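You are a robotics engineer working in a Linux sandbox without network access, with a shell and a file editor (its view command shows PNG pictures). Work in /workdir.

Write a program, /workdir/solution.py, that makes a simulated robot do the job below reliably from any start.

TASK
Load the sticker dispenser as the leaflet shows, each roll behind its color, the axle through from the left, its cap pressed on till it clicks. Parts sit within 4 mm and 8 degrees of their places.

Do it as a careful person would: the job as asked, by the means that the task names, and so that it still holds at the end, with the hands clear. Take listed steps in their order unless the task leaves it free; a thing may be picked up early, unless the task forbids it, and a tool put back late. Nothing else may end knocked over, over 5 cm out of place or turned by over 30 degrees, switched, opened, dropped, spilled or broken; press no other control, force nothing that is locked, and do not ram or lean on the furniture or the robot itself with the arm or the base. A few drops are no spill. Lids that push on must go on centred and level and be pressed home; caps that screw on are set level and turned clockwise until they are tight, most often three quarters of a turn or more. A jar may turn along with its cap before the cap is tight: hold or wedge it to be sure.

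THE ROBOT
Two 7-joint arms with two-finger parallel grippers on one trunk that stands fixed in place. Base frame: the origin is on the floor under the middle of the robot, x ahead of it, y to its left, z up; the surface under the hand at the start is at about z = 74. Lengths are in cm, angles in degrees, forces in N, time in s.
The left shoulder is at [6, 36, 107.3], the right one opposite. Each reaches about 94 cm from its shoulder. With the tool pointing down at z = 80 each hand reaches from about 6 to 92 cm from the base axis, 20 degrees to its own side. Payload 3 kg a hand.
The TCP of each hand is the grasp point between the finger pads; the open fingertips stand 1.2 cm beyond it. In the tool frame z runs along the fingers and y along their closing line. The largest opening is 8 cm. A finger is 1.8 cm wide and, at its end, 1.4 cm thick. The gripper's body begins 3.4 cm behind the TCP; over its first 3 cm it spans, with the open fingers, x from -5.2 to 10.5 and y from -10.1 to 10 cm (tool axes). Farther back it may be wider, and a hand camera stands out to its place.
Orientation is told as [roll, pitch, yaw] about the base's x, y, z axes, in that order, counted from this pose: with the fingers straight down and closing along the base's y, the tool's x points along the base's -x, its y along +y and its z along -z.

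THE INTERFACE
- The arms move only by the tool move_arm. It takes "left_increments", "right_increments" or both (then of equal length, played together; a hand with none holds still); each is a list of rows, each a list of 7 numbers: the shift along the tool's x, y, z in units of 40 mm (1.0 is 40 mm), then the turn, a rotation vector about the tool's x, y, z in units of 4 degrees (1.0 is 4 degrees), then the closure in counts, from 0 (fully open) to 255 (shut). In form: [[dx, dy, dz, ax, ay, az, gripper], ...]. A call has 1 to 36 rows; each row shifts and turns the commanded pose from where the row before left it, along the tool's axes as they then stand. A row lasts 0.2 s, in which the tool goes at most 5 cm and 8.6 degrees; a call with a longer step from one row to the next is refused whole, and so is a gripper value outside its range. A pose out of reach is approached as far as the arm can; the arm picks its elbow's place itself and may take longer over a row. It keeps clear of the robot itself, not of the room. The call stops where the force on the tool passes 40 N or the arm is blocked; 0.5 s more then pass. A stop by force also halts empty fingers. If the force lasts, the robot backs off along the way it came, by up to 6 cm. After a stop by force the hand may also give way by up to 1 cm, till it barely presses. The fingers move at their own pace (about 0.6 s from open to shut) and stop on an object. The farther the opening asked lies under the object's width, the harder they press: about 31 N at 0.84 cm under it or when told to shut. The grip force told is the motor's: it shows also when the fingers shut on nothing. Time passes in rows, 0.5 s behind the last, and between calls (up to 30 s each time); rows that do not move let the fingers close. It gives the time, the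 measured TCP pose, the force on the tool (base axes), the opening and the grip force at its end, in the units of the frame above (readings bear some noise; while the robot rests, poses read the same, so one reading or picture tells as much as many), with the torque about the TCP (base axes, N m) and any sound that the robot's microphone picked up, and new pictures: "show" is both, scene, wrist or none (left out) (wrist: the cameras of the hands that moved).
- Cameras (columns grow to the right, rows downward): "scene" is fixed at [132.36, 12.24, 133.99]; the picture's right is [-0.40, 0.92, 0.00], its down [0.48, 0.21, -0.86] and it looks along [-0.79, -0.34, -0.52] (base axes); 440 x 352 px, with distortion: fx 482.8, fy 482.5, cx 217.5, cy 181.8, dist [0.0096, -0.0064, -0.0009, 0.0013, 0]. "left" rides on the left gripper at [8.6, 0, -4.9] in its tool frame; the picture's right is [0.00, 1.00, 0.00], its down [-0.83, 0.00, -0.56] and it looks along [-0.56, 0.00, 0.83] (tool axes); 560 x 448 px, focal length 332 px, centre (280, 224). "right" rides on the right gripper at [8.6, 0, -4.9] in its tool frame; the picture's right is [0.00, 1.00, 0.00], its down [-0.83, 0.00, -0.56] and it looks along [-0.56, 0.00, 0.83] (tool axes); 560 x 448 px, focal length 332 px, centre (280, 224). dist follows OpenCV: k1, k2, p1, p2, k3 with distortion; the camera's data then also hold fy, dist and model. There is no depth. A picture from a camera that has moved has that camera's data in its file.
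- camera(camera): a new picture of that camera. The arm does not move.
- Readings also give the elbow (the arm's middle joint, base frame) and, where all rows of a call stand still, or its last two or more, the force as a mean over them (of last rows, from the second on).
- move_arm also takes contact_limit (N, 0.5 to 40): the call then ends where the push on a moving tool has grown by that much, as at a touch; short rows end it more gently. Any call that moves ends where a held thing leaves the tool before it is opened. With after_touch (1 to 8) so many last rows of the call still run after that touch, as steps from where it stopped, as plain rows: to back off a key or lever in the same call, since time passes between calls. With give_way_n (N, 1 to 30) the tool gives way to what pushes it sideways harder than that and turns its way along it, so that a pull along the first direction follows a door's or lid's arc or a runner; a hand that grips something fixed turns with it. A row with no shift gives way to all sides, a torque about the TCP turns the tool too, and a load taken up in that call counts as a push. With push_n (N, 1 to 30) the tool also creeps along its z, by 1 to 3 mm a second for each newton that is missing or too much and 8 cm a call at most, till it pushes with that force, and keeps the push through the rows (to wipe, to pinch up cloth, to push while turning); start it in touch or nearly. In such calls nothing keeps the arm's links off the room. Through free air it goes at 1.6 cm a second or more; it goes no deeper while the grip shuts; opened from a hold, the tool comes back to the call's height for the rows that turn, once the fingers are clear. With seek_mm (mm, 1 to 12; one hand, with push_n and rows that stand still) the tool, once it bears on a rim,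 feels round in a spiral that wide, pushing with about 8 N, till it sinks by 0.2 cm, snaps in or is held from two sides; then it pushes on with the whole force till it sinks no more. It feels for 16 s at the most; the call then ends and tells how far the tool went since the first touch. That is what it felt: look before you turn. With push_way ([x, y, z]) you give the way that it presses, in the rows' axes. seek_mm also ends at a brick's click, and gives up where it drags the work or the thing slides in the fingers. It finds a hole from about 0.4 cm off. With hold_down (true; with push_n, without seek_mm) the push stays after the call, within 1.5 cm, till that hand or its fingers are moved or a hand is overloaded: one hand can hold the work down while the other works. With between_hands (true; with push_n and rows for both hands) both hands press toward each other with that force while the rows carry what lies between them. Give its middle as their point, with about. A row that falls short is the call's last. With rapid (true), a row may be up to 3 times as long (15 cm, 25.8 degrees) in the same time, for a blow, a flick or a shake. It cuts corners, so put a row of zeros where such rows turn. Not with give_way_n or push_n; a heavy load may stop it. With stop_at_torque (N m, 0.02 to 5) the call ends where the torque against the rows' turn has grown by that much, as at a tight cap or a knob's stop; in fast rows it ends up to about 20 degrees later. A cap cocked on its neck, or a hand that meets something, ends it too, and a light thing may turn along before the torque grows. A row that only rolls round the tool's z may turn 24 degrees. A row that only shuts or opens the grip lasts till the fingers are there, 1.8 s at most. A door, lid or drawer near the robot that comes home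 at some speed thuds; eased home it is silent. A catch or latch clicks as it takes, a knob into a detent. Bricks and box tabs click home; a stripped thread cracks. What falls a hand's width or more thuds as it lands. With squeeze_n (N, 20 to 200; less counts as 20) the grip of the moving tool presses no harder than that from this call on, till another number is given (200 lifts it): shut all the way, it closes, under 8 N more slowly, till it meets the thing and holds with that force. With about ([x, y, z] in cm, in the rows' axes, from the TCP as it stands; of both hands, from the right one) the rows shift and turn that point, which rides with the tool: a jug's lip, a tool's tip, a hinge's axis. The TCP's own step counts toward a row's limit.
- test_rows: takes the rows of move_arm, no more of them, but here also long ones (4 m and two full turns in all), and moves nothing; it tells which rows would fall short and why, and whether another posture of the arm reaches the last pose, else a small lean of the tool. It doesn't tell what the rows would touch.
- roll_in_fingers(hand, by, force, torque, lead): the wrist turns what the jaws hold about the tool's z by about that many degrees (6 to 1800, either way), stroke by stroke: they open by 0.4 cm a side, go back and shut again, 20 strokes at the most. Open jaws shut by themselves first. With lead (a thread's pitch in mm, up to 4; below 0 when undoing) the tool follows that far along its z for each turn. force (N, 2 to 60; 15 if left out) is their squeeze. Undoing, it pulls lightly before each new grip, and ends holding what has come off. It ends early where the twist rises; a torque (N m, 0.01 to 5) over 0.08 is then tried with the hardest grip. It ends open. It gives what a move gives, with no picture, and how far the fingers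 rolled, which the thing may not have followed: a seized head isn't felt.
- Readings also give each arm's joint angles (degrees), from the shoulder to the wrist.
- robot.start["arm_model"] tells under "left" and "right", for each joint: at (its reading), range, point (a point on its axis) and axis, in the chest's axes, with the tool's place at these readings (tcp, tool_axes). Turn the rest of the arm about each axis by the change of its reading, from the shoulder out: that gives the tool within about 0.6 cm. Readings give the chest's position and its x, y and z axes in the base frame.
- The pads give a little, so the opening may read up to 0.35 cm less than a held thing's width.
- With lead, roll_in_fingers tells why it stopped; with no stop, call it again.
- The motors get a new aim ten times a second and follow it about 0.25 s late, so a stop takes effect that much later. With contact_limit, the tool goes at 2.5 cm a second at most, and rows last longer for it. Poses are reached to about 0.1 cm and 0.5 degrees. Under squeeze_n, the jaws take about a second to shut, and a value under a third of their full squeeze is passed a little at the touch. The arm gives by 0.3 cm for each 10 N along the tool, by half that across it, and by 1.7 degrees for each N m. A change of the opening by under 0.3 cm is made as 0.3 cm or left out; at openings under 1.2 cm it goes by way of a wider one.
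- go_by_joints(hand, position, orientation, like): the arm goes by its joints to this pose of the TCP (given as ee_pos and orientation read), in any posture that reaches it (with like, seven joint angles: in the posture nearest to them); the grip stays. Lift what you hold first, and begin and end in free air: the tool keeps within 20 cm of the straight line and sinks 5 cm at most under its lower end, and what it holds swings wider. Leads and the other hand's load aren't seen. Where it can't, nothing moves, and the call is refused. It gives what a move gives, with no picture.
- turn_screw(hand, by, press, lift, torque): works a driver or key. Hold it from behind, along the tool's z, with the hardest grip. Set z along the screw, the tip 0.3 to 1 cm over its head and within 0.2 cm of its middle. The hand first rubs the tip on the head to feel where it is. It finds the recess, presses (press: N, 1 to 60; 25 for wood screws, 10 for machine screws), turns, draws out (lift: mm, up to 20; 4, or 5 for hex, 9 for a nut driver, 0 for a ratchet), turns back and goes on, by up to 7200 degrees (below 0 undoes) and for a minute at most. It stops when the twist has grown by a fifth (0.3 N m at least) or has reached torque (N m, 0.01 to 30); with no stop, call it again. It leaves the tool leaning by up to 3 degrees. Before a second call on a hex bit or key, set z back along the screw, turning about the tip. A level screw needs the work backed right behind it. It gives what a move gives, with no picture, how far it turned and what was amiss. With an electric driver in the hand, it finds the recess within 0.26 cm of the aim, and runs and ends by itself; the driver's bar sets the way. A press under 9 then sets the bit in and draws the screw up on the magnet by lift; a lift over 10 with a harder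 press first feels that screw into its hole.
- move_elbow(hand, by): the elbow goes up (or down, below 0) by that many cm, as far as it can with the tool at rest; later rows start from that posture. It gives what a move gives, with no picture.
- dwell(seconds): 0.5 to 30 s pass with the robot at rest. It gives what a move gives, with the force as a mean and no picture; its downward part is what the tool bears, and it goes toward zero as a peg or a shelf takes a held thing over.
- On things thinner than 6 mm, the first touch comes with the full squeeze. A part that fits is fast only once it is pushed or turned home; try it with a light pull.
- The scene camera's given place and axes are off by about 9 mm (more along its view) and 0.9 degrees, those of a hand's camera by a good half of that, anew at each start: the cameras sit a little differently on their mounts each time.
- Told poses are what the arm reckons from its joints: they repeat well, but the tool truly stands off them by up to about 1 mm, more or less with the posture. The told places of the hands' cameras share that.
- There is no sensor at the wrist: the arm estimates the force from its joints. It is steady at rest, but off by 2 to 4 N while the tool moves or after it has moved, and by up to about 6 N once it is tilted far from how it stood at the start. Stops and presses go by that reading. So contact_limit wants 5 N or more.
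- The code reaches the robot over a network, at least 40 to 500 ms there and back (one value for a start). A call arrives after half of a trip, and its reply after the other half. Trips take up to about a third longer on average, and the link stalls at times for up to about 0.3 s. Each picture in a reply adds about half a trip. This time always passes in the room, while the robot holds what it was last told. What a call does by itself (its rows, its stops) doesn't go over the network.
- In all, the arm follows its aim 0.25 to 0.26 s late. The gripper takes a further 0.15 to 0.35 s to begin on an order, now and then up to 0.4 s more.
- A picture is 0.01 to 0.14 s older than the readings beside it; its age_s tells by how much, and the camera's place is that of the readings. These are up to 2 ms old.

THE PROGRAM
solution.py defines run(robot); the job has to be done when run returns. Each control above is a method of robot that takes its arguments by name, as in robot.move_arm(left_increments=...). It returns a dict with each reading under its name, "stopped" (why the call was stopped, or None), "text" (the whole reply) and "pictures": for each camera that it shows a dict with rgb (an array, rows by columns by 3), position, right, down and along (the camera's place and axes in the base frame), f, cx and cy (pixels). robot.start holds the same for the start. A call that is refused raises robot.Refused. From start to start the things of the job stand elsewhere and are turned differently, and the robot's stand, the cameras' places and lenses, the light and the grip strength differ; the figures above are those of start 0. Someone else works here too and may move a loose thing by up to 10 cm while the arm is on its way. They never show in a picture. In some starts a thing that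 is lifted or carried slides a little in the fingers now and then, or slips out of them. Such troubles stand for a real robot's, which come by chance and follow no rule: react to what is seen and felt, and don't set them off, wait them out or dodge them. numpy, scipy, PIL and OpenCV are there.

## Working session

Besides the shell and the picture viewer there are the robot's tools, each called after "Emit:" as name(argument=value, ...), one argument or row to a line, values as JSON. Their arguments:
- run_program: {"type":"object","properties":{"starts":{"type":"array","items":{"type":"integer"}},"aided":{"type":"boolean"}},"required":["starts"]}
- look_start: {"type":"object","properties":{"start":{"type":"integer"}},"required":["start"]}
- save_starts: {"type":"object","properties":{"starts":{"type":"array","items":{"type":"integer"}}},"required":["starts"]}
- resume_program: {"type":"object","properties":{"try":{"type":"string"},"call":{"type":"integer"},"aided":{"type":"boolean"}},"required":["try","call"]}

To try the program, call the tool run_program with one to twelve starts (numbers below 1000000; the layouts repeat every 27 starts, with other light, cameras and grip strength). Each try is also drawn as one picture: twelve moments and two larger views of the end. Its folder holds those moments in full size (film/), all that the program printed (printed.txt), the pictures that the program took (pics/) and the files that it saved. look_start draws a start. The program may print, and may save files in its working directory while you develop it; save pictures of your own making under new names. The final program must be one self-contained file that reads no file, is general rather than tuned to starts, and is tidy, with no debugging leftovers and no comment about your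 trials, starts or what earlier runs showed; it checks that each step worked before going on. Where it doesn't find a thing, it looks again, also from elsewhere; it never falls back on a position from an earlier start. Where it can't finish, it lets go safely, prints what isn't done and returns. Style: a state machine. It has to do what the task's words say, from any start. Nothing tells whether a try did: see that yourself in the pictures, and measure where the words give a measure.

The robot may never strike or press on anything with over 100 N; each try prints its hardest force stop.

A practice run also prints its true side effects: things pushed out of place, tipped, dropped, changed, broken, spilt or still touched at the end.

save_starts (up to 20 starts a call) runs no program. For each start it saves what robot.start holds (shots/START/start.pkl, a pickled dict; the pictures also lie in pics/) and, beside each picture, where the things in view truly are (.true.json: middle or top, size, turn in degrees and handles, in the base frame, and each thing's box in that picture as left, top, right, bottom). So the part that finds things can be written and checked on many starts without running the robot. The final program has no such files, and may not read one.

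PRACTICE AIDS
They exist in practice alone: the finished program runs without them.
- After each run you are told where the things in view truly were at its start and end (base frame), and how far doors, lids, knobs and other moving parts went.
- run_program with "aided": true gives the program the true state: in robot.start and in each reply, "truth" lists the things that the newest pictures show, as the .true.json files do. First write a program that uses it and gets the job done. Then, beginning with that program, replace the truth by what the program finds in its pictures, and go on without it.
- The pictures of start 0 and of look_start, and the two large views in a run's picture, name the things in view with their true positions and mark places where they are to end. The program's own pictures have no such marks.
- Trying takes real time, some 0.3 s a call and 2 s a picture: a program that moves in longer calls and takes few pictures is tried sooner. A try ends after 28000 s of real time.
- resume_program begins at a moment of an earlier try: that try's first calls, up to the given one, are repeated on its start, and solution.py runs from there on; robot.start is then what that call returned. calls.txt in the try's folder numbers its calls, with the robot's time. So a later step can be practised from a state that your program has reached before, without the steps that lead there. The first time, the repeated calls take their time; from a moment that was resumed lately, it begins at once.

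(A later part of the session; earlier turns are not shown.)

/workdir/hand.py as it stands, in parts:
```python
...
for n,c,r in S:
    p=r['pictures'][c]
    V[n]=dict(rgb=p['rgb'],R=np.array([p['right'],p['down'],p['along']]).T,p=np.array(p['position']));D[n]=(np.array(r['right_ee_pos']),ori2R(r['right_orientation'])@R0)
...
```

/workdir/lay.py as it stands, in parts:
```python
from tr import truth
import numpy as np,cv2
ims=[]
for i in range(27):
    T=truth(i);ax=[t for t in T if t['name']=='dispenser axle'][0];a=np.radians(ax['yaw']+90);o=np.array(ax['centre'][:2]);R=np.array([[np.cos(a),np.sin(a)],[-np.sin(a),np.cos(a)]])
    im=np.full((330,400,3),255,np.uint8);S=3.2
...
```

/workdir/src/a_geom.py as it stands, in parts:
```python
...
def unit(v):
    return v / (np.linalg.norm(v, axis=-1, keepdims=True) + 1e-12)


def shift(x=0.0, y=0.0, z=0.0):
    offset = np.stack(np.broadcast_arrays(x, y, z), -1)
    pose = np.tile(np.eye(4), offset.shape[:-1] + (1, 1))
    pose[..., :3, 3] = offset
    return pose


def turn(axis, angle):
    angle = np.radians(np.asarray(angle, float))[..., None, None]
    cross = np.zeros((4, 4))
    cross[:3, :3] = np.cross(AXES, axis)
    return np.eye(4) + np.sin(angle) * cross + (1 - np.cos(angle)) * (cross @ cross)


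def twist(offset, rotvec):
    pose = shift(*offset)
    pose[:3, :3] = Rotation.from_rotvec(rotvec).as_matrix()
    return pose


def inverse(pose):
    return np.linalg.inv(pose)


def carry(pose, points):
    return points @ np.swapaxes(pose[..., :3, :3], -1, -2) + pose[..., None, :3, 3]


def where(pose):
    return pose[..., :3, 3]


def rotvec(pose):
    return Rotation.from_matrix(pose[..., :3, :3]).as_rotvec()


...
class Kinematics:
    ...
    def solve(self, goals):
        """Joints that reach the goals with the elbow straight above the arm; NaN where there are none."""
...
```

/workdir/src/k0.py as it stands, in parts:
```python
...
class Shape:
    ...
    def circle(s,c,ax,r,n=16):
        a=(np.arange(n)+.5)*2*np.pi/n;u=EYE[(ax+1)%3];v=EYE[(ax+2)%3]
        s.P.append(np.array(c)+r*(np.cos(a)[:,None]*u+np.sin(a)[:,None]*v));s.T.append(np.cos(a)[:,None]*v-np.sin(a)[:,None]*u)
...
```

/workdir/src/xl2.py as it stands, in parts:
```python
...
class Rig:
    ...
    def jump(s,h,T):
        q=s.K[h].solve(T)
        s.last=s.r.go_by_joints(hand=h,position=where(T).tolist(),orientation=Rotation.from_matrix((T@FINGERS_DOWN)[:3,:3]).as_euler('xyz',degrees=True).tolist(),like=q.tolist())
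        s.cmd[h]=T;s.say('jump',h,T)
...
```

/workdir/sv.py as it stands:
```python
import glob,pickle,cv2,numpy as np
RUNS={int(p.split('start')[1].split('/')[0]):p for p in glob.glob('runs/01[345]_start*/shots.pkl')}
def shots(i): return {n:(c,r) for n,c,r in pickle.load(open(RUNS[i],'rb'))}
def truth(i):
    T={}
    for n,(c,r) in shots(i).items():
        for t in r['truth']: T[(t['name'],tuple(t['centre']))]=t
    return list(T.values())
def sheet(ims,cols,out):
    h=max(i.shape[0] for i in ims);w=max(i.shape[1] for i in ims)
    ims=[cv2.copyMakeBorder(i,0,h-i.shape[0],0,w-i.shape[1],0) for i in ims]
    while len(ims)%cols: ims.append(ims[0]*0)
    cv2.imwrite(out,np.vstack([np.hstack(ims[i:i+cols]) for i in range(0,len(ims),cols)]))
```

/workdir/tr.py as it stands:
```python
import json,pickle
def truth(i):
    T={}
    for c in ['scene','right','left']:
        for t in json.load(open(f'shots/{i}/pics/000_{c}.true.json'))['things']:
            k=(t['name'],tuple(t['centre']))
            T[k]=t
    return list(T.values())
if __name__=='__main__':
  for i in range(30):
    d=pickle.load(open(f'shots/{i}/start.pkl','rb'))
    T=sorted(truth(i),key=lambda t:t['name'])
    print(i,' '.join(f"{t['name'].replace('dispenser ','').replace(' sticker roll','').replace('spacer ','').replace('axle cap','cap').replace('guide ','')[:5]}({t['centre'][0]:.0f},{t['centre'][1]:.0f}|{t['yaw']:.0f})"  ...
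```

View /workdir/v/a.png

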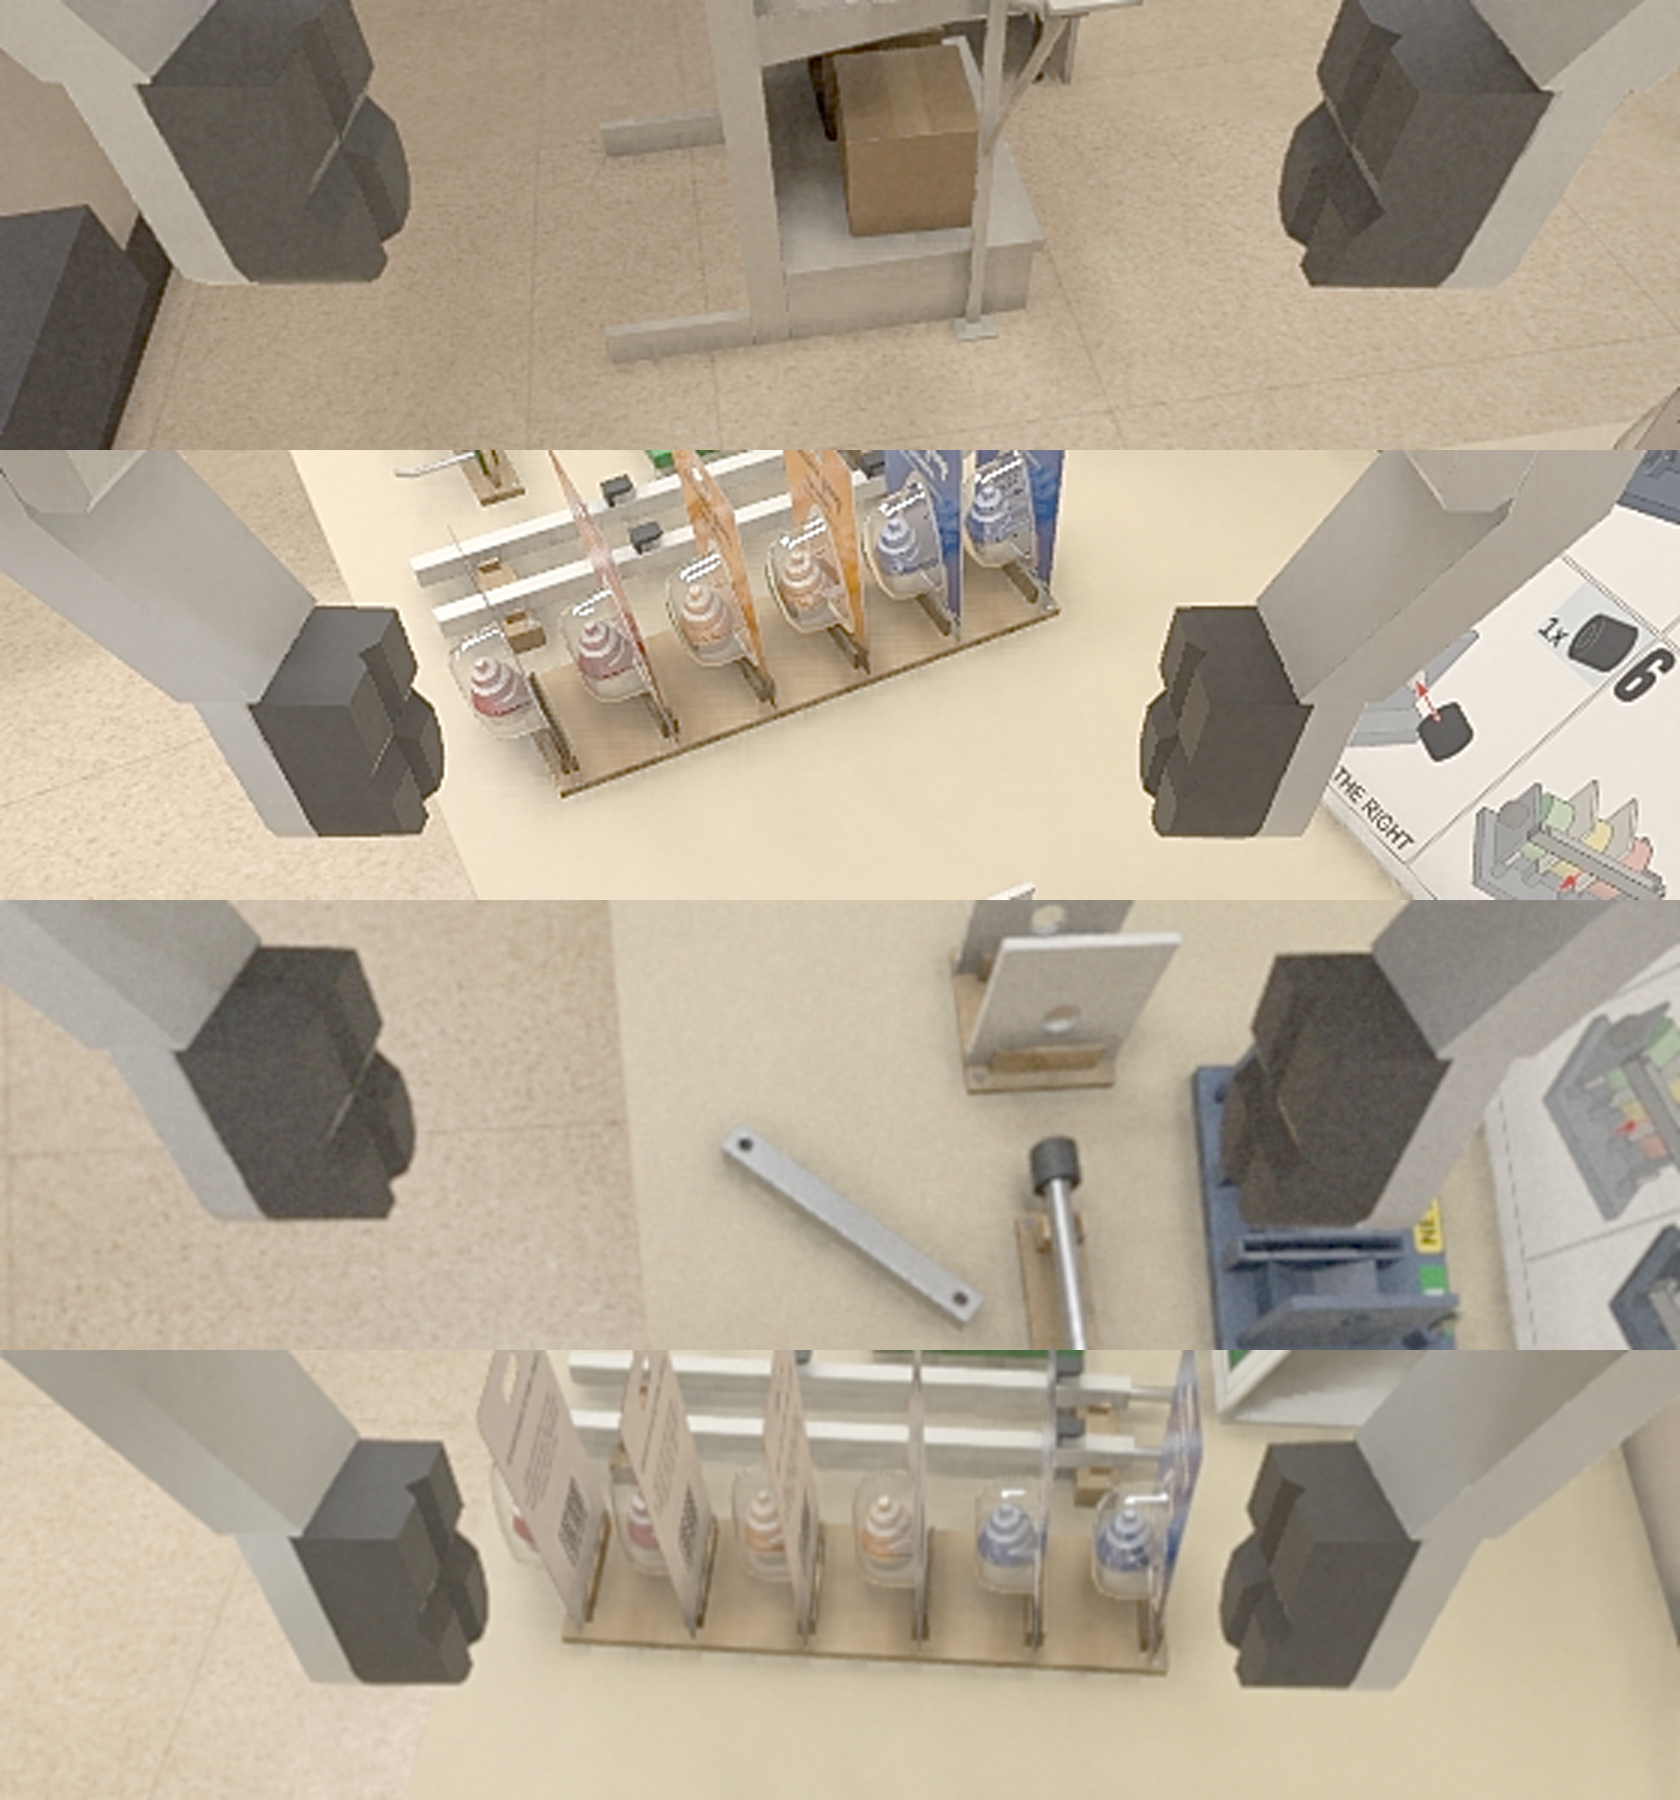

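```bash
cd /workdir; cat > src/b_shapes.py <<'E'


class Solids:
    """Blocks and rods: a pose and half sizes for each. A rod lies along its own x."""

    def __init__(self, poses=(), halves=(), rods=()):
        self.poses = np.reshape(poses, (-1, 4, 4))
        self.halves = np.reshape(halves, (-1, 3))
        self.rods = np.array(rods, bool)

    def __add__(self, other):
        return Solids(np.r_[self.poses, other.poses], np.r_[self.halves, other.halves], np.r_[self.rods, other.rods])

    def at(self, pose):
        return Solids(pose @ self.poses, self.halves, self.rods)

    def distance(self, points):
        """How far each point lies outside the nearest solid; below 0 inside."""
        least = np.full(points.shape[:-1], np.inf)
        for back, half, rod in zip(inverse(self.poses), self.halves, self.rods):
            x, y, z = np.moveaxis(abs(carry(back, points)), -1, 0)
            over = [x - half[0], np.hypot(y, z) - half[1]] if rod else [x - half[0], y - half[1], z - half[2]]
            outside = np.sqrt(sum(np.maximum(side, 0) ** 2 for side in over))
            least = np.minimum(least, outside + np.minimum(np.maximum.reduce(over), 0))
        return least

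    def hide(self, points, eye):
        """Which points lie behind a solid, seen from the eye."""
        hidden = np.zeros(points.shape[:-1], bool)
        for back, half, rod in zip(inverse(self.poses), self.halves - 0.02, self.rods):
            start = np.moveaxis(carry(back, points), -1, 0)
            ray = np.moveaxis(carry(back, eye[..., None, :]), -1, 0) - start + 1e-9
            enter, leave = 0, 1
            for k in range(1 if rod else 3):
                middle, spread = -start[k] / ray[k], half[k] / abs(ray[k])
                enter, leave = np.maximum(enter, middle - spread), np.minimum(leave, middle + spread)
            if rod:
                square = ray[1] ** 2 + ray[2] ** 2
                middle = -(start[1] * ray[1] + start[2] * ray[2]) / square
                spread = np.sqrt(np.maximum(middle ** 2 - (start[1] ** 2 + start[2] ** 2 - half[1] ** 2) / square, 0))
                enter, leave = np.maximum(enter, middle - spread), np.minimum(leave, middle + spread)
            hidden |= leave > enter
        return hidden


def block(x, y, z):
    """The block that fills three ranges."""
    ends = np.array([x, y, z], float)
    return Solids(shift(*ends.mean(1)), np.ptp(ends, axis=1) / 2, [False])


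def span(half, middle=0.0):
    return middle - half, middle + half


ALONG_Z = turn(Y, -90)


class Shape:
    """What a thing looks like: its solids, points along its edges, and spots of known colour."""

    def __init__(self, step=0.5):
        self.step, self.solids = step, Solids()
        self.points, self.tangents = np.zeros((2, 0, 3))
        self.outlined, self.spots, self.tints = [], [], []

    def line(self, a, b):
        way = np.subtract(b, a)
        count = max(2, round(np.linalg.norm(way) / self.step))
        self.points = np.r_[self.points, a + np.linspace(0, 1, count + 2)[1:-1, None] * way]
        self.tangents = np.r_[self.tangents, np.tile(unit(way), (count, 1))]

    def rectangle(self, x, y, z):
        corners = [(x[0], y[0], z), (x[1], y[0], z), (x[1], y[1], z), (x[0], y[1], z)]
        for k in range(4):
            self.line(corners[k - 1], corners[k])

    def ring(self, pose, radius, count=14):
        around = pose @ turn(X, np.arange(count) * 360 / count)
        self.points = np.r_[self.points, where(around) + radius * around[:, :3, 1]]
        self.tangents = np.r_[self.tangents, around[:, :3, 2]]

    def box(self, x, y, z, foot=True):
        self.solids += block(x, y, z)
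        for level in z if foot else z[1:]:
            self.rectangle(x, y, level)
        for corner in itertools.product(x, y):
            self.line((*corner, z[0]), (*corner, z[1]))

    def rod(self, pose, x, radius, rims=14):
        self.solids += Solids(pose @ shift(np.mean(x)), (np.ptp(x) / 2, radius, radius), [True])
        self.outlined.append((pose, np.linspace(*x, max(3, round(np.ptp(x) / self.step)) + 2)[1:-1], radius))
        for end in x if rims else ():
            self.ring(pose @ shift(end), radius, rims)

    def spot(self, tint, x, y, z):
        for point in itertools.product(*map(np.atleast_1d, (x, y, z))):
            self.spots.append(point)
            self.tints.append(tint)

    def edges(self, eye):
        """Points and directions of the edges, with the outlines that the rods show to the eye."""
        lead = eye.shape[:-1] + (1, 1)
        points, tangents = [np.tile(self.points, lead)], [self.tangents]
        for pose, stations, radius in self.outlined:
            axis, ray = pose[:3, 0], eye - where(pose)
            ray = ray - (ray @ axis)[..., None] * axis
            lean = np.minimum(radius / np.linalg.norm(ray, axis=-1, keepdims=True), 1)
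            for side in (-1, 1):
                out = lean * unit(ray) + side * np.sqrt(1 - lean ** 2) * np.cross(axis, unit(ray))
                points.append(where(pose) + radius * out[..., None, :] + stations[:, None] * axis)
                tangents.append(np.tile(axis, (len(stations), 1)))
        return np.concatenate(points, -2), np.concatenate(tangents)


# The dispenser's axes: x along the axle from the left to the right, y to the back, z up from the table.
# Each part's own axes are those that it has when it is in its place.
AXLE_Y, AXLE_Z, WALL_X, SLOT_X, PIN_X, PIN_Y = 1.4, 4.4, 6.05, 2.017, 5.8, -3.42
BAYS = {"green": -4.04, "yellow": 0.0, "red": 4.04}


def frame_shape():
    shape = Shape()
    shape.box(span(7.5), span(5.5), (0, 1.18), foot=False)
    shape.spot("blue", (0, -4, 4), (1.4, -3, 4.6), 1.5)
    shape.spot("table", (-10, 10), (-3, 3), 0)
    shape.spot("table", (-4, 4), (-7.5, 7.5), 0)
    for side in (-1, 1):
        shape.box((side * 5.545, side * WALL_X), span(3.51, 1.41), (1.18, 6))
        shape.ring(shift(side * 5.545, AXLE_Y, AXLE_Z), 0.6)
        shape.ring(shift(side * WALL_X, AXLE_Y, AXLE_Z), 0.7)
        shape.box(span(0.54, side * SLOT_X), span(3.85, 1.41), (1.18, 2.8), foot=False)
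        shape.rectangle(span(0.374, side * SLOT_X), span(3.71, 1.41), 2.8)
        post = shift(side * PIN_X, PIN_Y) @ ALONG_Z
        shape.rod(post, (1.18, 2.6), 0.59, rims=10)
        shape.rod(post, (2.6, 4.0), 0.28, rims=0)
        shape.ring(post @ shift(4.3), 0.18, 6)
        shape.solids += block(span(5.5), (AXLE_Y + side * 2.2, AXLE_Y + side * 2.43), (1.18, 2.4))
    for tint, x in BAYS.items():
        shape.rectangle(span(1.68, x), span(0.63, -4.714), 1.18)
        shape.spot(tint, span(1.2, x), -4.714, 1.18)
        for y in span(2.43, AXLE_Y):
            shape.line((x - 1.3, y, 2.58), (x + 1.3, y, 2.58))
    return shape


def plate_shape():
    shape = Shape()
    shape.box(span(0.2), span(3.5), span(3.7))
    for x in span(0.2):
        shape.ring(shift(x, 0, -0.5), 0.65)
    shape.spot("pale", 0, (0, -2.7, 2.7), (1.5, 3, -1.5))
    return shape


def roll_shape(tint):
    shape = Shape()
    shape.rod(shift(), span(1.25), 2.8, rims=28)
    for x in span(1.25):
        shape.ring(shift(x), 1.25)
    shape.spot(tint, (0, -0.8, 0.8), (0, -1.5, 1.5), (0, -1.5, 1.5))
    return shape


def axle_shape():
    shape = Shape(0.7)
    shape.rod(shift(), (-7.58, -5.83), 1.1)
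    shape.rod(shift(), (-5.83, 6.9), 0.5, rims=0)
    shape.spot("black", (-6.7, -6.3, -7.1), span(0.5), 0)
    shape.spot("pale", (-4, -2, 0, 2, 4, 6), 0, 0)
    return shape


def cap_shape():
    shape = Shape(0.4)
    shape.rod(shift(), span(1.0), 1.1, rims=20)
    shape.spot("black", (0, -0.5, 0.5), (0, -0.5, 0.5), (0, -0.5, 0.5))
    return shape


def bar_shape():
    shape = Shape(0.7)
    shape.box(span(6.6), span(0.7), span(0.7))
    for x, z in itertools.product(span(PIN_X), span(0.7)):
        shape.ring(shift(x, 0, z) @ ALONG_Z, 0.35, 10)
    shape.spot("pale", (0, -1.6, 1.6, -3.2, 3.2, -4.8, 4.8), 0, 0)
    shape.spot("table", (-4, 0, 4), span(2.2), 0)
    return shape
E
cat > src/c_vision.py <<'E'


MOUNT = shift(8.6, 0, -4.9) @ turn(Y, -34.26) @ turn(Z, 90)


def pad_shape(gap):
    """The two fingers at an opening, with the edges of their dark pads that the hand's camera sees."""
    shape = Shape(0.12)
    for side in (-1, 1):
        inner, outer = side * (gap / 2 + 0.3), side * (gap / 2 + 0.92)
        shape.line((0.8, inner, 1.15), (0.8, outer, 1.15))
        shape.line((0.88, outer, -0.5), (0.88, outer, 1.0))
        shape.line((-0.8, outer, -0.55), (0.8, outer, -0.55))
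        shape.line((-0.88, inner, -0.55), (-0.88, outer, -0.55))
    return shape


def finger_solids(gap):
    return sum((block(span(1.0), (side * gap / 2, side * (gap / 2 + 1.45)), (-0.7, 1.25))
                + block(span(1.1), (side * (gap / 2 + 0.8), side * (gap / 2 + 2.6)), (-4, -0.3))
                for side in (-1, 1)), Solids())


class Body:
    """A pose to be fitted: on the table, or riding with a hand's tool. It strays from home by about slack."""

    def __init__(self, shape, pose, slack, hand=None):
        self.shape, self.pose, self.home, self.hand = shape, pose, pose, hand
        self.slack = np.r_[slack[:3], np.radians(slack[3:])]
        self.support = 0.0

    def placed(self, view):
        return view.tool @ self.pose if self.hand else self.pose

    def strayed(self):
        return np.r_[where(self.pose) - where(self.home), rotvec(self.pose @ inverse(self.home))]

    def slope(self, view, points, pull):
        """How the edge points move across their edges in the picture as this pose shifts and turns."""
        axes = view.tool[:3, :3] if self.hand else AXES
        return np.c_[pull @ axes, np.cross(points - where(self.placed(view)), pull) @ axes]

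    def nudge(self, change):
        self.pose = twist(where(self.pose) + change[:3], change[3:]) @ shift(*-where(self.pose)) @ self.pose


class View:
    """A picture of a hand's camera."""

    def __init__(self, hand, picture, gap):
        told = shift(*picture["position"])
        told[:3, :3] = Rotation.from_matrix(np.c_[picture["right"], picture["down"], picture["along"]]).as_matrix()
        self.hand, self.tool, self.gap = hand, told @ inverse(MOUNT), gap
        self.focal, self.centre = picture["f"], np.array([picture["cx"], picture["cy"]]) - 0.5
        self.rgb = picture["rgb"].astype(np.float32) / 255
        self.size = np.array(self.rgb.shape[1::-1])
        root = np.sqrt(self.rgb + 0.01)
        light = root @ np.float32([0.3, 0.55, 0.15])
        channels = np.dstack([light, 0.7 * (root[..., 0] - root[..., 1]), 0.7 * (light - root[..., 2])])
        self.image = cv2.GaussianBlur(channels, (0, 0), 0.6)
        self.fingers = finger_solids(gap).at(self.tool)

    @property
    def camera(self):
        return self.hand.mount.placed(self)

    def project(self, points):
        """Pixels of the points, and which of them fall inside the picture."""
        local = carry(inverse(self.camera), points)
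        pixels = local[..., :2] / np.maximum(local[..., 2:], 1e-3) * self.focal + self.centre
        return pixels, (abs(pixels - self.centre) < self.size / 2 - 6).all(-1)

    def edges(self, shape, poses, screens, every=1):
        """A shape's edge points, their pixels, the directions across the edges, and which are in sight."""
        eye = where(inverse(poses) @ self.camera)
        local, tangents = (part[..., ::every, :] for part in shape.edges(eye))
        points = carry(poses, local)
        pixels, inside = self.project(points)
        along = self.project(carry(poses, local + 0.01 * tangents))[0] - pixels
        seen = inside & ~shape.solids.hide(local, eye) & ~screens.hide(points, where(self.camera))
        return points, pixels, unit(along[..., ::-1] * [1, -1]), seen

    def nearest_edges(self, pixels, normals, reach):
        """How far along each normal the picture has an edge, and how plain that edge is (0 to 1)."""
        steps = np.arange(-reach - 1, reach + 1.01, 0.5)
        profile = 0
        for aside in (-1.5, -0.5, 0.5, 1.5):
            at = (pixels + aside * normals[:, ::-1] * [1, -1])[:, None] + steps[:, None] * normals[:, None]
            profile += cv2.remap(self.image, at.astype(np.float32), None, cv2.INTER_CUBIC,
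                                 borderMode=cv2.BORDER_REPLICATE) / 4
        slope, steps = np.linalg.norm(profile[:, 2:] - profile[:, :-2], axis=2), steps[2:-2]
        before, here, after = slope[:, :-2], slope[:, 1:-1], slope[:, 2:]
        merit = ((here > before) & (here >= after) & (here > 0.008)) * np.sqrt(np.minimum(here, 0.1))
        merit = merit * np.exp(-0.5 * (steps / (0.6 * reach)) ** 2)
        best = np.arange(len(merit)), merit.argmax(1)
        offsets = steps[best[1]] + (before - after)[best] / (4 * np.minimum((before - 2 * here + after)[best], -1e-9))
        found = merit[best] > 0
        return np.where(found, offsets, 0), found * np.minimum(here[best] / 0.04, 1)


def fit(sightings, free, reaches=(6, 4, 3, 2, 2, 1.5)):
    """Moves the free bodies till the edges of each sighting (view, body, screens) lie on those in its picture."""
    for reach in reaches:
        slopes, offsets, weights, owners = [], [], [], []
        for view, body, screens in sightings:
            points, pixels, normals, seen = view.edges(body.shape, body.placed(view), screens)
            if seen.sum() < 4:
                continue
            points, pixels, normals = points[seen], pixels[seen], normals[seen]
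            offset, weight = view.nearest_edges(pixels, normals, reach)
            pull = np.stack([((view.project(points + 1e-4 * axis)[0] - pixels) * normals).sum(1) / 1e-4
                             for axis in AXES], 1)
            slopes.append(np.hstack([((other is body) - (other is view.hand.mount)) * other.slope(view, points, pull)
                                     for other in free]))
            offsets.append(offset)
            weights.append(weight)
            owners += [body] * len(offset)
        if not slopes:
            return
        slope, offset, weight = map(np.concatenate, (slopes, offsets, weights))
        firmness = np.concatenate([body.slack for body in free]) ** -2
        strayed = np.concatenate([body.strayed() for body in free])
        miss = offset
        for _ in range(5):
            trust = weight / (1 + (miss / (0.3 * reach)) ** 2)
            change = np.linalg.solve(slope.T * trust @ slope + np.diag(firmness),
                                     slope.T @ (trust * offset) - firmness * strayed)
            miss = offset - slope @ change
        for body, part in zip(free, change.reshape(-1, 6)):
            body.nudge(part)
    for body in set(owners):
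        own = np.array([owner is body for owner in owners])
        body.support = (np.minimum(2 * weight, 1) * np.exp(-(miss / 1.0) ** 2))[own].sum() / (own.sum() + 5)
E
cat > dv.py <<'E'
import sv,pickle,cv2,time
from sv import sheet
for f in ('a_geom','b_shapes','c_vision'): exec(open(f'src/{f}.py').read())
np.set_printoptions(suppress=True,precision=2,linewidth=200)
class H:
    def __init__(s): s.mount=Body(None,MOUNT,[.5]*3+[.5]*3,s); s.table_rgb=None
NAMES=['right0','right1','right2','left0','left1','left2']
def load(i,names=NAMES):
    S=sv.shots(i);hs={'left':H(),'right':H()}
    return hs,[View(hs[S[n][0]],S[n][1]['pictures'][S[n][0]],8.0) for n in names]
def tposes(i):
    T=sv.truth(i);g=lambda w:[t for t in T if w in t['name']];o={}
    P=lambda t,yaw:shift(*t['centre'])@turn(Z,yaw)
    t=g('frame')[0];o['frame']=shift(0,0,-3)@P(t,t['yaw'])
    for k,t in enumerate(sorted(g('plate'),key=lambda t:t['centre'][0]+t['centre'][1])): o[f'plate{k}']=P(t,t['yaw'])
    u=g('plate')[0]['yaw']
    for c in ('green','yellow','red'): o[c]=P(g(c)[0],u)
    o['axle']=P(g('dispenser axle')[0],u)
    o['cap']=P(g('cap')[0],0)@ALONG_Z
    t=g('bar')[0];o['bar']=P(t,t['yaw'])
    t=g('leaflet')[0];o['leaflet']=shift(*t['centre'][:2],t['foot_top_z'][0])@turn(Z,t['yaw'])@shift(0,-9.65,0)
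    return o
def draw(v,items,sc=2,crop=True,screens=None,pad=14):
    im=(255*v.rgb[...,::-1]**.7).astype(np.uint8);pts=[]
    for shape,pose,scr in items:
        _,px,nr,seen=v.edges(shape,pose,scr)
        if seen.sum()<1: continue
        off,w=v.nearest_edges(px[seen],nr[seen],2);pts+=list(zip(px[seen],off,w))
    if not pts: return np.zeros((10,10,3),np.uint8)
    a=np.array([p[0] for p in pts]);lo=np.maximum(a.min(0)-pad,0).astype(int) if crop else np.zeros(2,int);hi=(a.max(0)+pad).astype(int) if crop else v.size
    im=cv2.resize(im[lo[1]:hi[1],lo[0]:hi[0]],None,fx=sc,fy=sc,interpolation=cv2.INTER_CUBIC)
    for q,of,w in pts: cv2.circle(im,tuple(np.round(((q-lo+.5)*sc-.5)*16).astype(int).tolist()),18,(0,255,0) if w>0 and abs(of)<.7 else (0,0,255),-1,cv2.LINE_AA,4)
    return im[::-1,::-1].copy()
E
cat > t2.py <<'E'
from dv import *
# first calibration from the true poses, without the fingers
SH={'frame':frame_shape(),'plate0':plate_shape(),'plate1':plate_shape(),'axle':axle_shape(),'cap':cap_shape(),'bar':bar_shape(),**{c:roll_shape(c) for c in BAYS}}
out={}
for i in sorted(sv.RUNS):
    t0=time.time();hs,V=load(i);T=tposes(i)
    B={n:Body(SH[n],T[n],[.06,.06,.04,.1,.1,.5]) for n in SH}
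    def sight(names): return [(v,B[n],sum((SH[m].solids.at(B[m].pose) for m in SH if m!=n),finger_solids(8.6).at(v.tool)+finger_solids(7.4).at(v.tool))) for v in V for n in names]
    M=[h.mount for h in hs.values()]
    fit(sight(SH),M,(14,12,10,8,6,4));fit(sight(SH),M+list(B.values()),(4,3,2,2,1.5,1.5))
    print(i,*[np.r_[m.strayed()[:3],np.degrees(m.strayed()[3:])] for m in M],np.array([b.support for b in B.values()]),'%.1f'%(time.time()-t0))
    out[i]=({h:hs[h].mount.pose for h in hs},{n:b.pose for n,b in B.items()})
pickle.dump(out,open('cal1.pkl','wb'))
E
OMP_NUM_THREADS=1 python t2.py
```

```text
100 [-0.9  -0.25  0.41 -0.34 -0.38  0.01] [-0.58  0.1   0.8   0.32 -0.23 -0.09] [0.77 0.76 0.78 0.72 0.67 0.81 0.79 0.81 0.78] 2.4
101 [ 0.76  0.25 -0.42  0.41  0.03  0.05] [ 0.43  0.75 -0.48  0.2   0.09 -0.18] [0.68 0.76 0.73 0.66 0.62 0.84 0.77 0.81 0.7 ] 2.5
102 [ 0.08  0.7  -0.62 -0.01  0.17 -0.01] [ 0.5  -0.16 -0.88 -0.13 -0.14 -0.24] [0.7  0.72 0.68 0.63 0.6  0.8  0.76 0.81 0.73] 2.6
103 [ 0.25  0.3   0.26 -0.1   0.27  0.55] [-0.23 -0.21 -0.23 -0.01  0.07 -0.02] [0.73 0.75 0.77 0.68 0.65 0.84 0.81 0.77 0.7 ] 2.7
104 [-0.58  0.37 -0.06 -0.17 -0.31 -0.43] [ 0.02  0.38  0.54  0.48  0.44 -0.35] [0.73 0.73 0.74 0.73 0.69 0.86 0.81 0.85 0.74] 2.6
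105 [ 0.32  0.8  -0.85  0.1   0.    0.49] [ 0.67  0.06 -0.41  0.35  0.11  0.22] [0.79 0.83 0.77 0.78 0.74 0.88 0.85 0.82 0.86] 2.6
106 [-0.12  0.35  0.13 -0.08  0.02 -0.06] [ 0.09 -0.35 -0.59  0.26  0.4  -0.2 ] [0.74 0.73 0.73 0.63 0.66 0.82 0.69 0.73 0.76] 2.5Traceback (most recent call last):
  File "/workdir/t2.py", line 6, in <module>
    t0=time.time();hs,V=load(i);T=tposes(i)
                                  ~~~~~~^^^
  File "/workdir/dv.py", line 21, in tposes
    t=g('leaflet')[0];o['leaflet']=shift(*t['centre'][:2],t['foot_top_z'][0])@turn(Z,t['yaw'])@shift(0,-9.65,0)
      ~~~~~~~~~~~~^^^
IndexError: list index out of range
```

```bash
cd /workdir; sed -i 's/^def truth(i):\n    T={}/XX/' sv.py; python - <<'E'
s=open('sv.py').read()
s=s.replace("    T={}\n","    import tr\n    T={(t['name'],tuple(t['centre'])):t for t in tr.truth(i%27) if 'leaflet' in t['name']} if i==107 else {}\n")
open('sv.py','w').write(s)
E
python -c "
import sv
for t in sv.truth(107): print(t['name'],t['centre'],t['yaw'])
import tr
for t in tr.truth(26): print(t['name'],t['centre'],t['yaw'])
ims=[]
for n,(c,r) in sv.shots(107).items():
    if n=='sscene': continue
    im=r['pictures'][c]['rgb'][:,:,::-1]
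    ims.append((im if c=='scene' else im[::-1,::-1]).copy())
sv.sheet(ims,3,'v/a.png')
"
```

```text
dispenser frame [81.8, 5.7, 77.0] -16.0
green sticker roll [77.3, -22.4, 77.7] 53.0
yellow sticker roll [77.8, -10.4, 77.7] 53.0
red sticker roll [77.5, -16.4, 77.7] 54.0
spacer plate [71.0, 23.1, 78.3] -92.0
spacer plate [70.8, 18.6, 78.3] -92.0
dispenser axle [69.8, 5.9, 76.3] -2.0
guide bar [61.2, -13.4, 74.7] -77.0
axle cap [68.5, -14.1, 75.0] -125.0
cherry lip balm [58.2, 49.4, 80.6] -92.0
cherry lip balm [64.2, 49.2, 80.6] -92.0
apricot lip balm [70.2, 48.9, 80.6] -92.0
apricot lip balm [76.2, 48.7, 80.6] -92.0
dispenser frame [81.8, 5.7, 77.0] -16.0
green sticker roll [77.3, -22.4, 77.7] 53.0
yellow sticker roll [77.8, -10.4, 77.7] 53.0
red sticker roll [77.5, -16.4, 77.7] 54.0
spacer plate [71.0, 23.1, 78.3] -92.0
spacer plate [70.8, 18.6, 78.3] -92.0
dispenser axle [69.8, 5.9, 76.3] -2.0
guide bar [61.2, -13.4, 74.7] -77.0
axle cap [68.5, -14.1, 75.0] -125.0
cherry lip balm [58.2, 49.4, 80.6] -92.0
cherry lip balm [64.2, 49.2, 80.6] -92.0
apricot lip balm [70.2, 48.9, 80.6] -92.0
```

View /workdir/v/a.png

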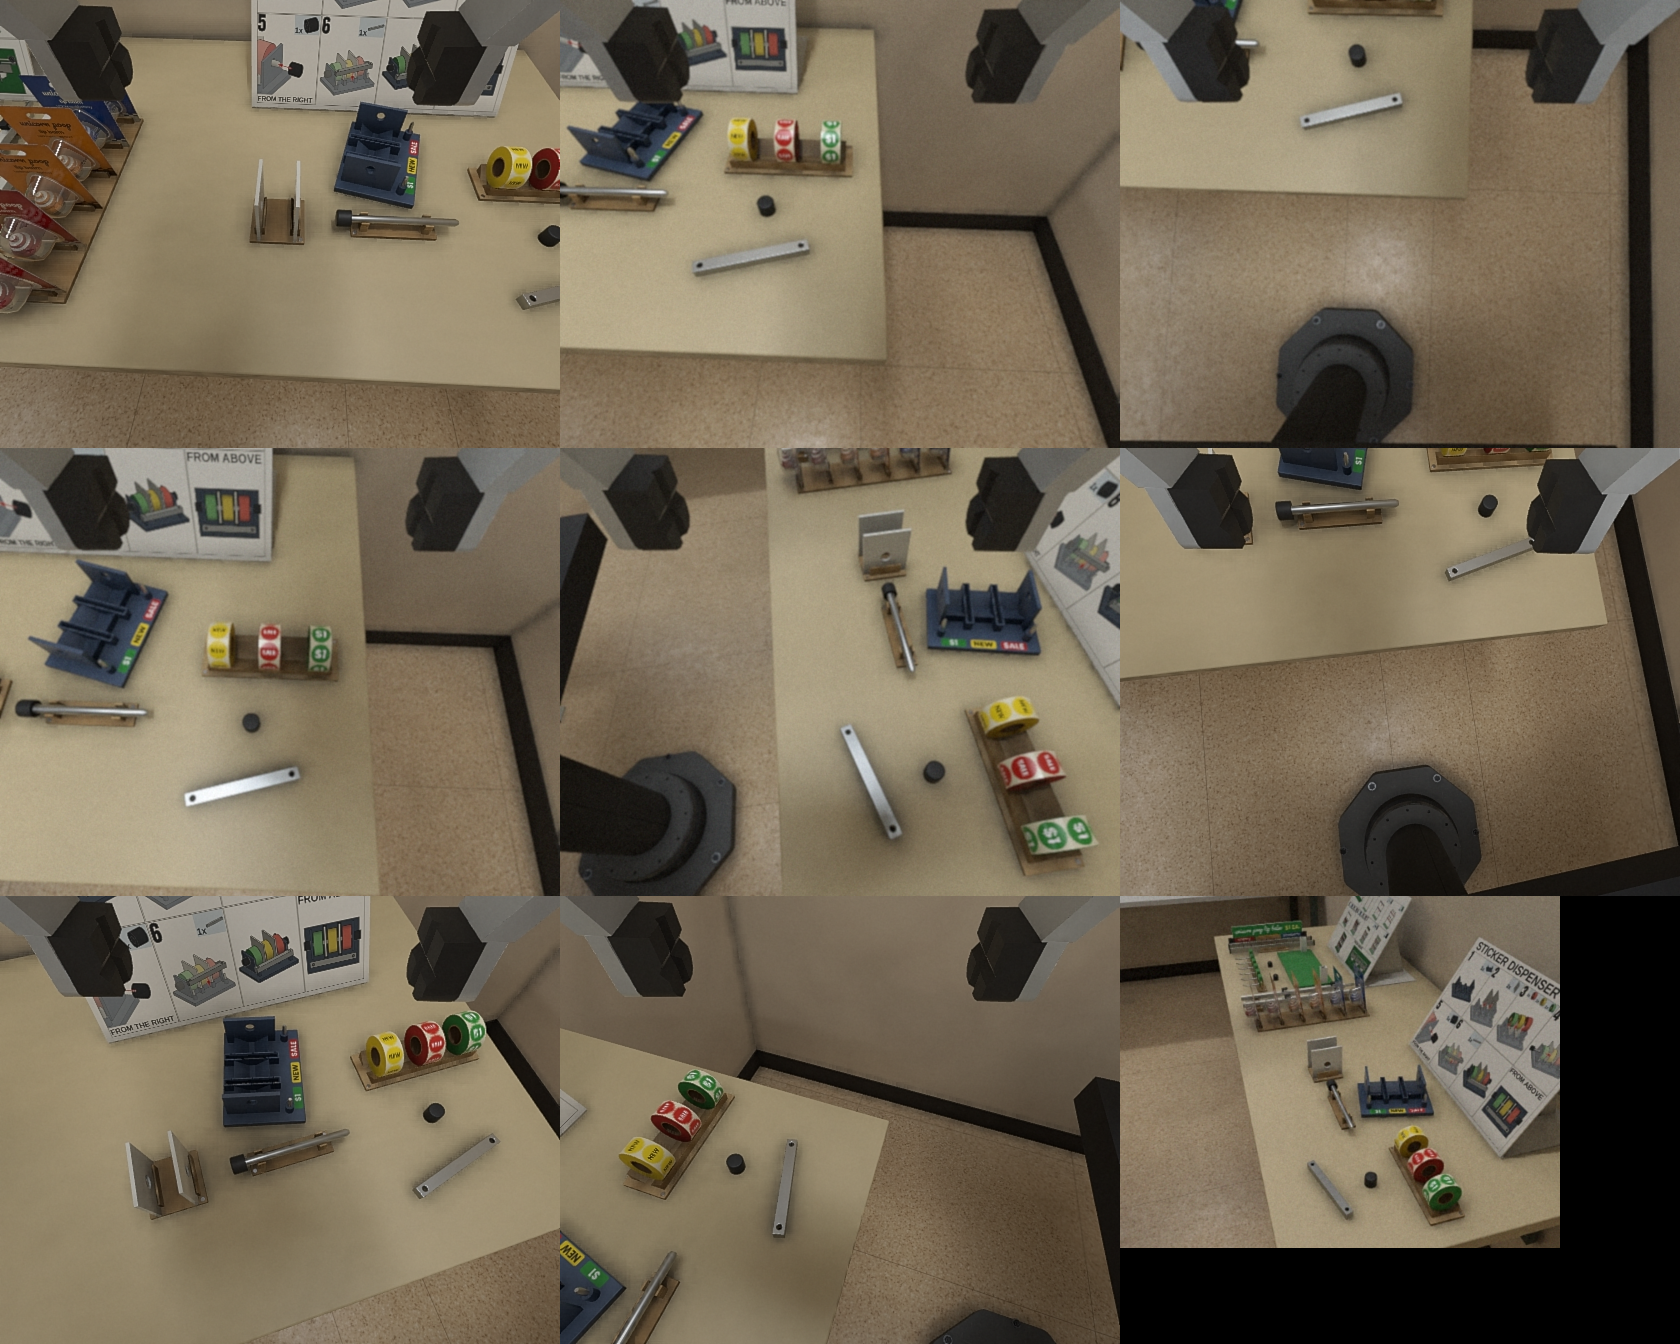

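```bash
cd /workdir; sed -i "s/    t=g('leaflet')\[0\];/    t=(g('leaflet')+[dict(centre=[104.,3.,0],yaw=-92,foot_top_z=[74.])])[0];/" dv.py; OMP_NUM_THREADS=1 python t2.py | tail -20 | cut -c1-90
cat > t3.py <<'E'
from dv import *
cal=pickle.load(open('cal1.pkl','rb'))
SH={'frame':frame_shape(),'plate0':plate_shape(),'plate1':plate_shape(),'axle':axle_shape(),'cap':cap_shape(),'bar':bar_shape(),**{c:roll_shape(c) for c in BAYS}}
ims=[]
for i in (100,109,110,115):
    hs,V=load(i)
    for h in hs: hs[h].mount.pose=cal[i][0][h]
    v=V[2 if i%2 else 5]
    ims.append(draw(v,[(pad_shape(8),v.tool,Solids())],3))
sheet(ims,1,'v/a.png')
E
python t3.py
```

```text
107 [-0.06 -0.19  0.34  0.58 -0.33 -0.48] [-0.25 -0.34  0.37  0.28  0.11  0.13] [0.69 0.73
108 [-0.04  0.59 -0.3  -0.17  0.48 -0.16] [ 0.64  0.23 -1.02  0.27  0.14 -0.03] [0.76 0.78
109 [ 0.77 -0.48 -1.3  -0.21 -0.64 -0.12] [-0.12  0.56 -0.5   0.29  0.21  0.37] [0.8  0.79
110 [ 0.04 -0.21  0.09  0.16 -0.21 -0.04] [-1.05  0.09  1.44  0.23 -0.15  0.48] [0.74 0.76
111 [-0.54 -0.06  0.12  0.31 -0.23 -0.14] [ 0.38  0.03 -0.24 -0.27 -0.2  -0.07] [0.78 0.8 
112 [-0.05 -0.12 -0.48  0.23 -0.01 -0.12] [ 0.55 -0.15  0.06  0.25  0.49 -0.26] [0.77 0.79
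113 [ 0.9  -0.43 -0.61  0.36  0.08  0.25] [ 0.78  0.16 -0.61  0.43 -0.44  0.04] [0.68 0.7 
114 [-0.58 -0.2   1.25  0.06  0.41 -0.36] [-0.65 -0.21  0.01  0.11 -0.59 -0.12] [0.76 0.77
115 [-0.25 -0.18 -0.19  0.06 -0.24  0.37] [ 0.64  0.   -0.48 -0.14 -0.34 -0.78] [0.76 0.81
116 [ 0.32  0.08 -0.28  0.14 -0.03 -0.49] [-0.14 -0.17  0.15  0.16 -1.05  0.25] [0.79 0.8 
117 [ 0.53  0.33 -0.65  0.06 -0.2   0.3 ] [ 0.23  0.2  -1.21 -0.17  0.22  0.36] [0.75 0.77
118 [-0.21  0.68  0.46  0.26  0.35  0.  ] [ 0.52 -0.4  -0.32  0.07 -0.36  0.36] [0.74 0.7 
119 [ 0.74  0.21 -1.17  0.55 -0.08 -0.44] [-0.02  0.72  0.2   0.5   0.34  0.31] [0.67 0.66
120 [-0.13  0.66  0.35 -0.22 -0.19 -0.38] [ 0.02  0.68  0.07 -0.21  0.29  0.41] [0.8  0.77
121 [-0.22 -0.16 -0.05  0.11  0.14  0.48] [ 0.13 -0.03 -0.32 -0.13 -0.04  0.72] [0.75 0.76
122 [ 0.67  0.04 -0.61  0.02  0.19 -0.61] [ 0.16  0.12 -0.15  0.53 -0.09 -0.55] [0.79 0.8 
123 [ 0.56  0.42 -1.36  0.17  0.36 -0.35] [-0.25  0.53  0.48  0.18  0.03 -0.15] [0.79 0.82
124 [-0.16  0.11  0.73  0.12 -0.26  0.74] [-0.31 -0.46  0.33 -0.12 -0.68  0.38] [0.8  0.78
125 [ 0.32 -0.63  0.67  0.11  0.75 -0.48] [-0.6  -0.46  1.46 -0.28 -0.2   0.15] [0.82 0.77
126 [ 0.11  0.02  0.25 -0.49  0.11  0.01] [-0.21  0.12  0.36 -0.02 -0.11  0.26] [0.76 0.76
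```

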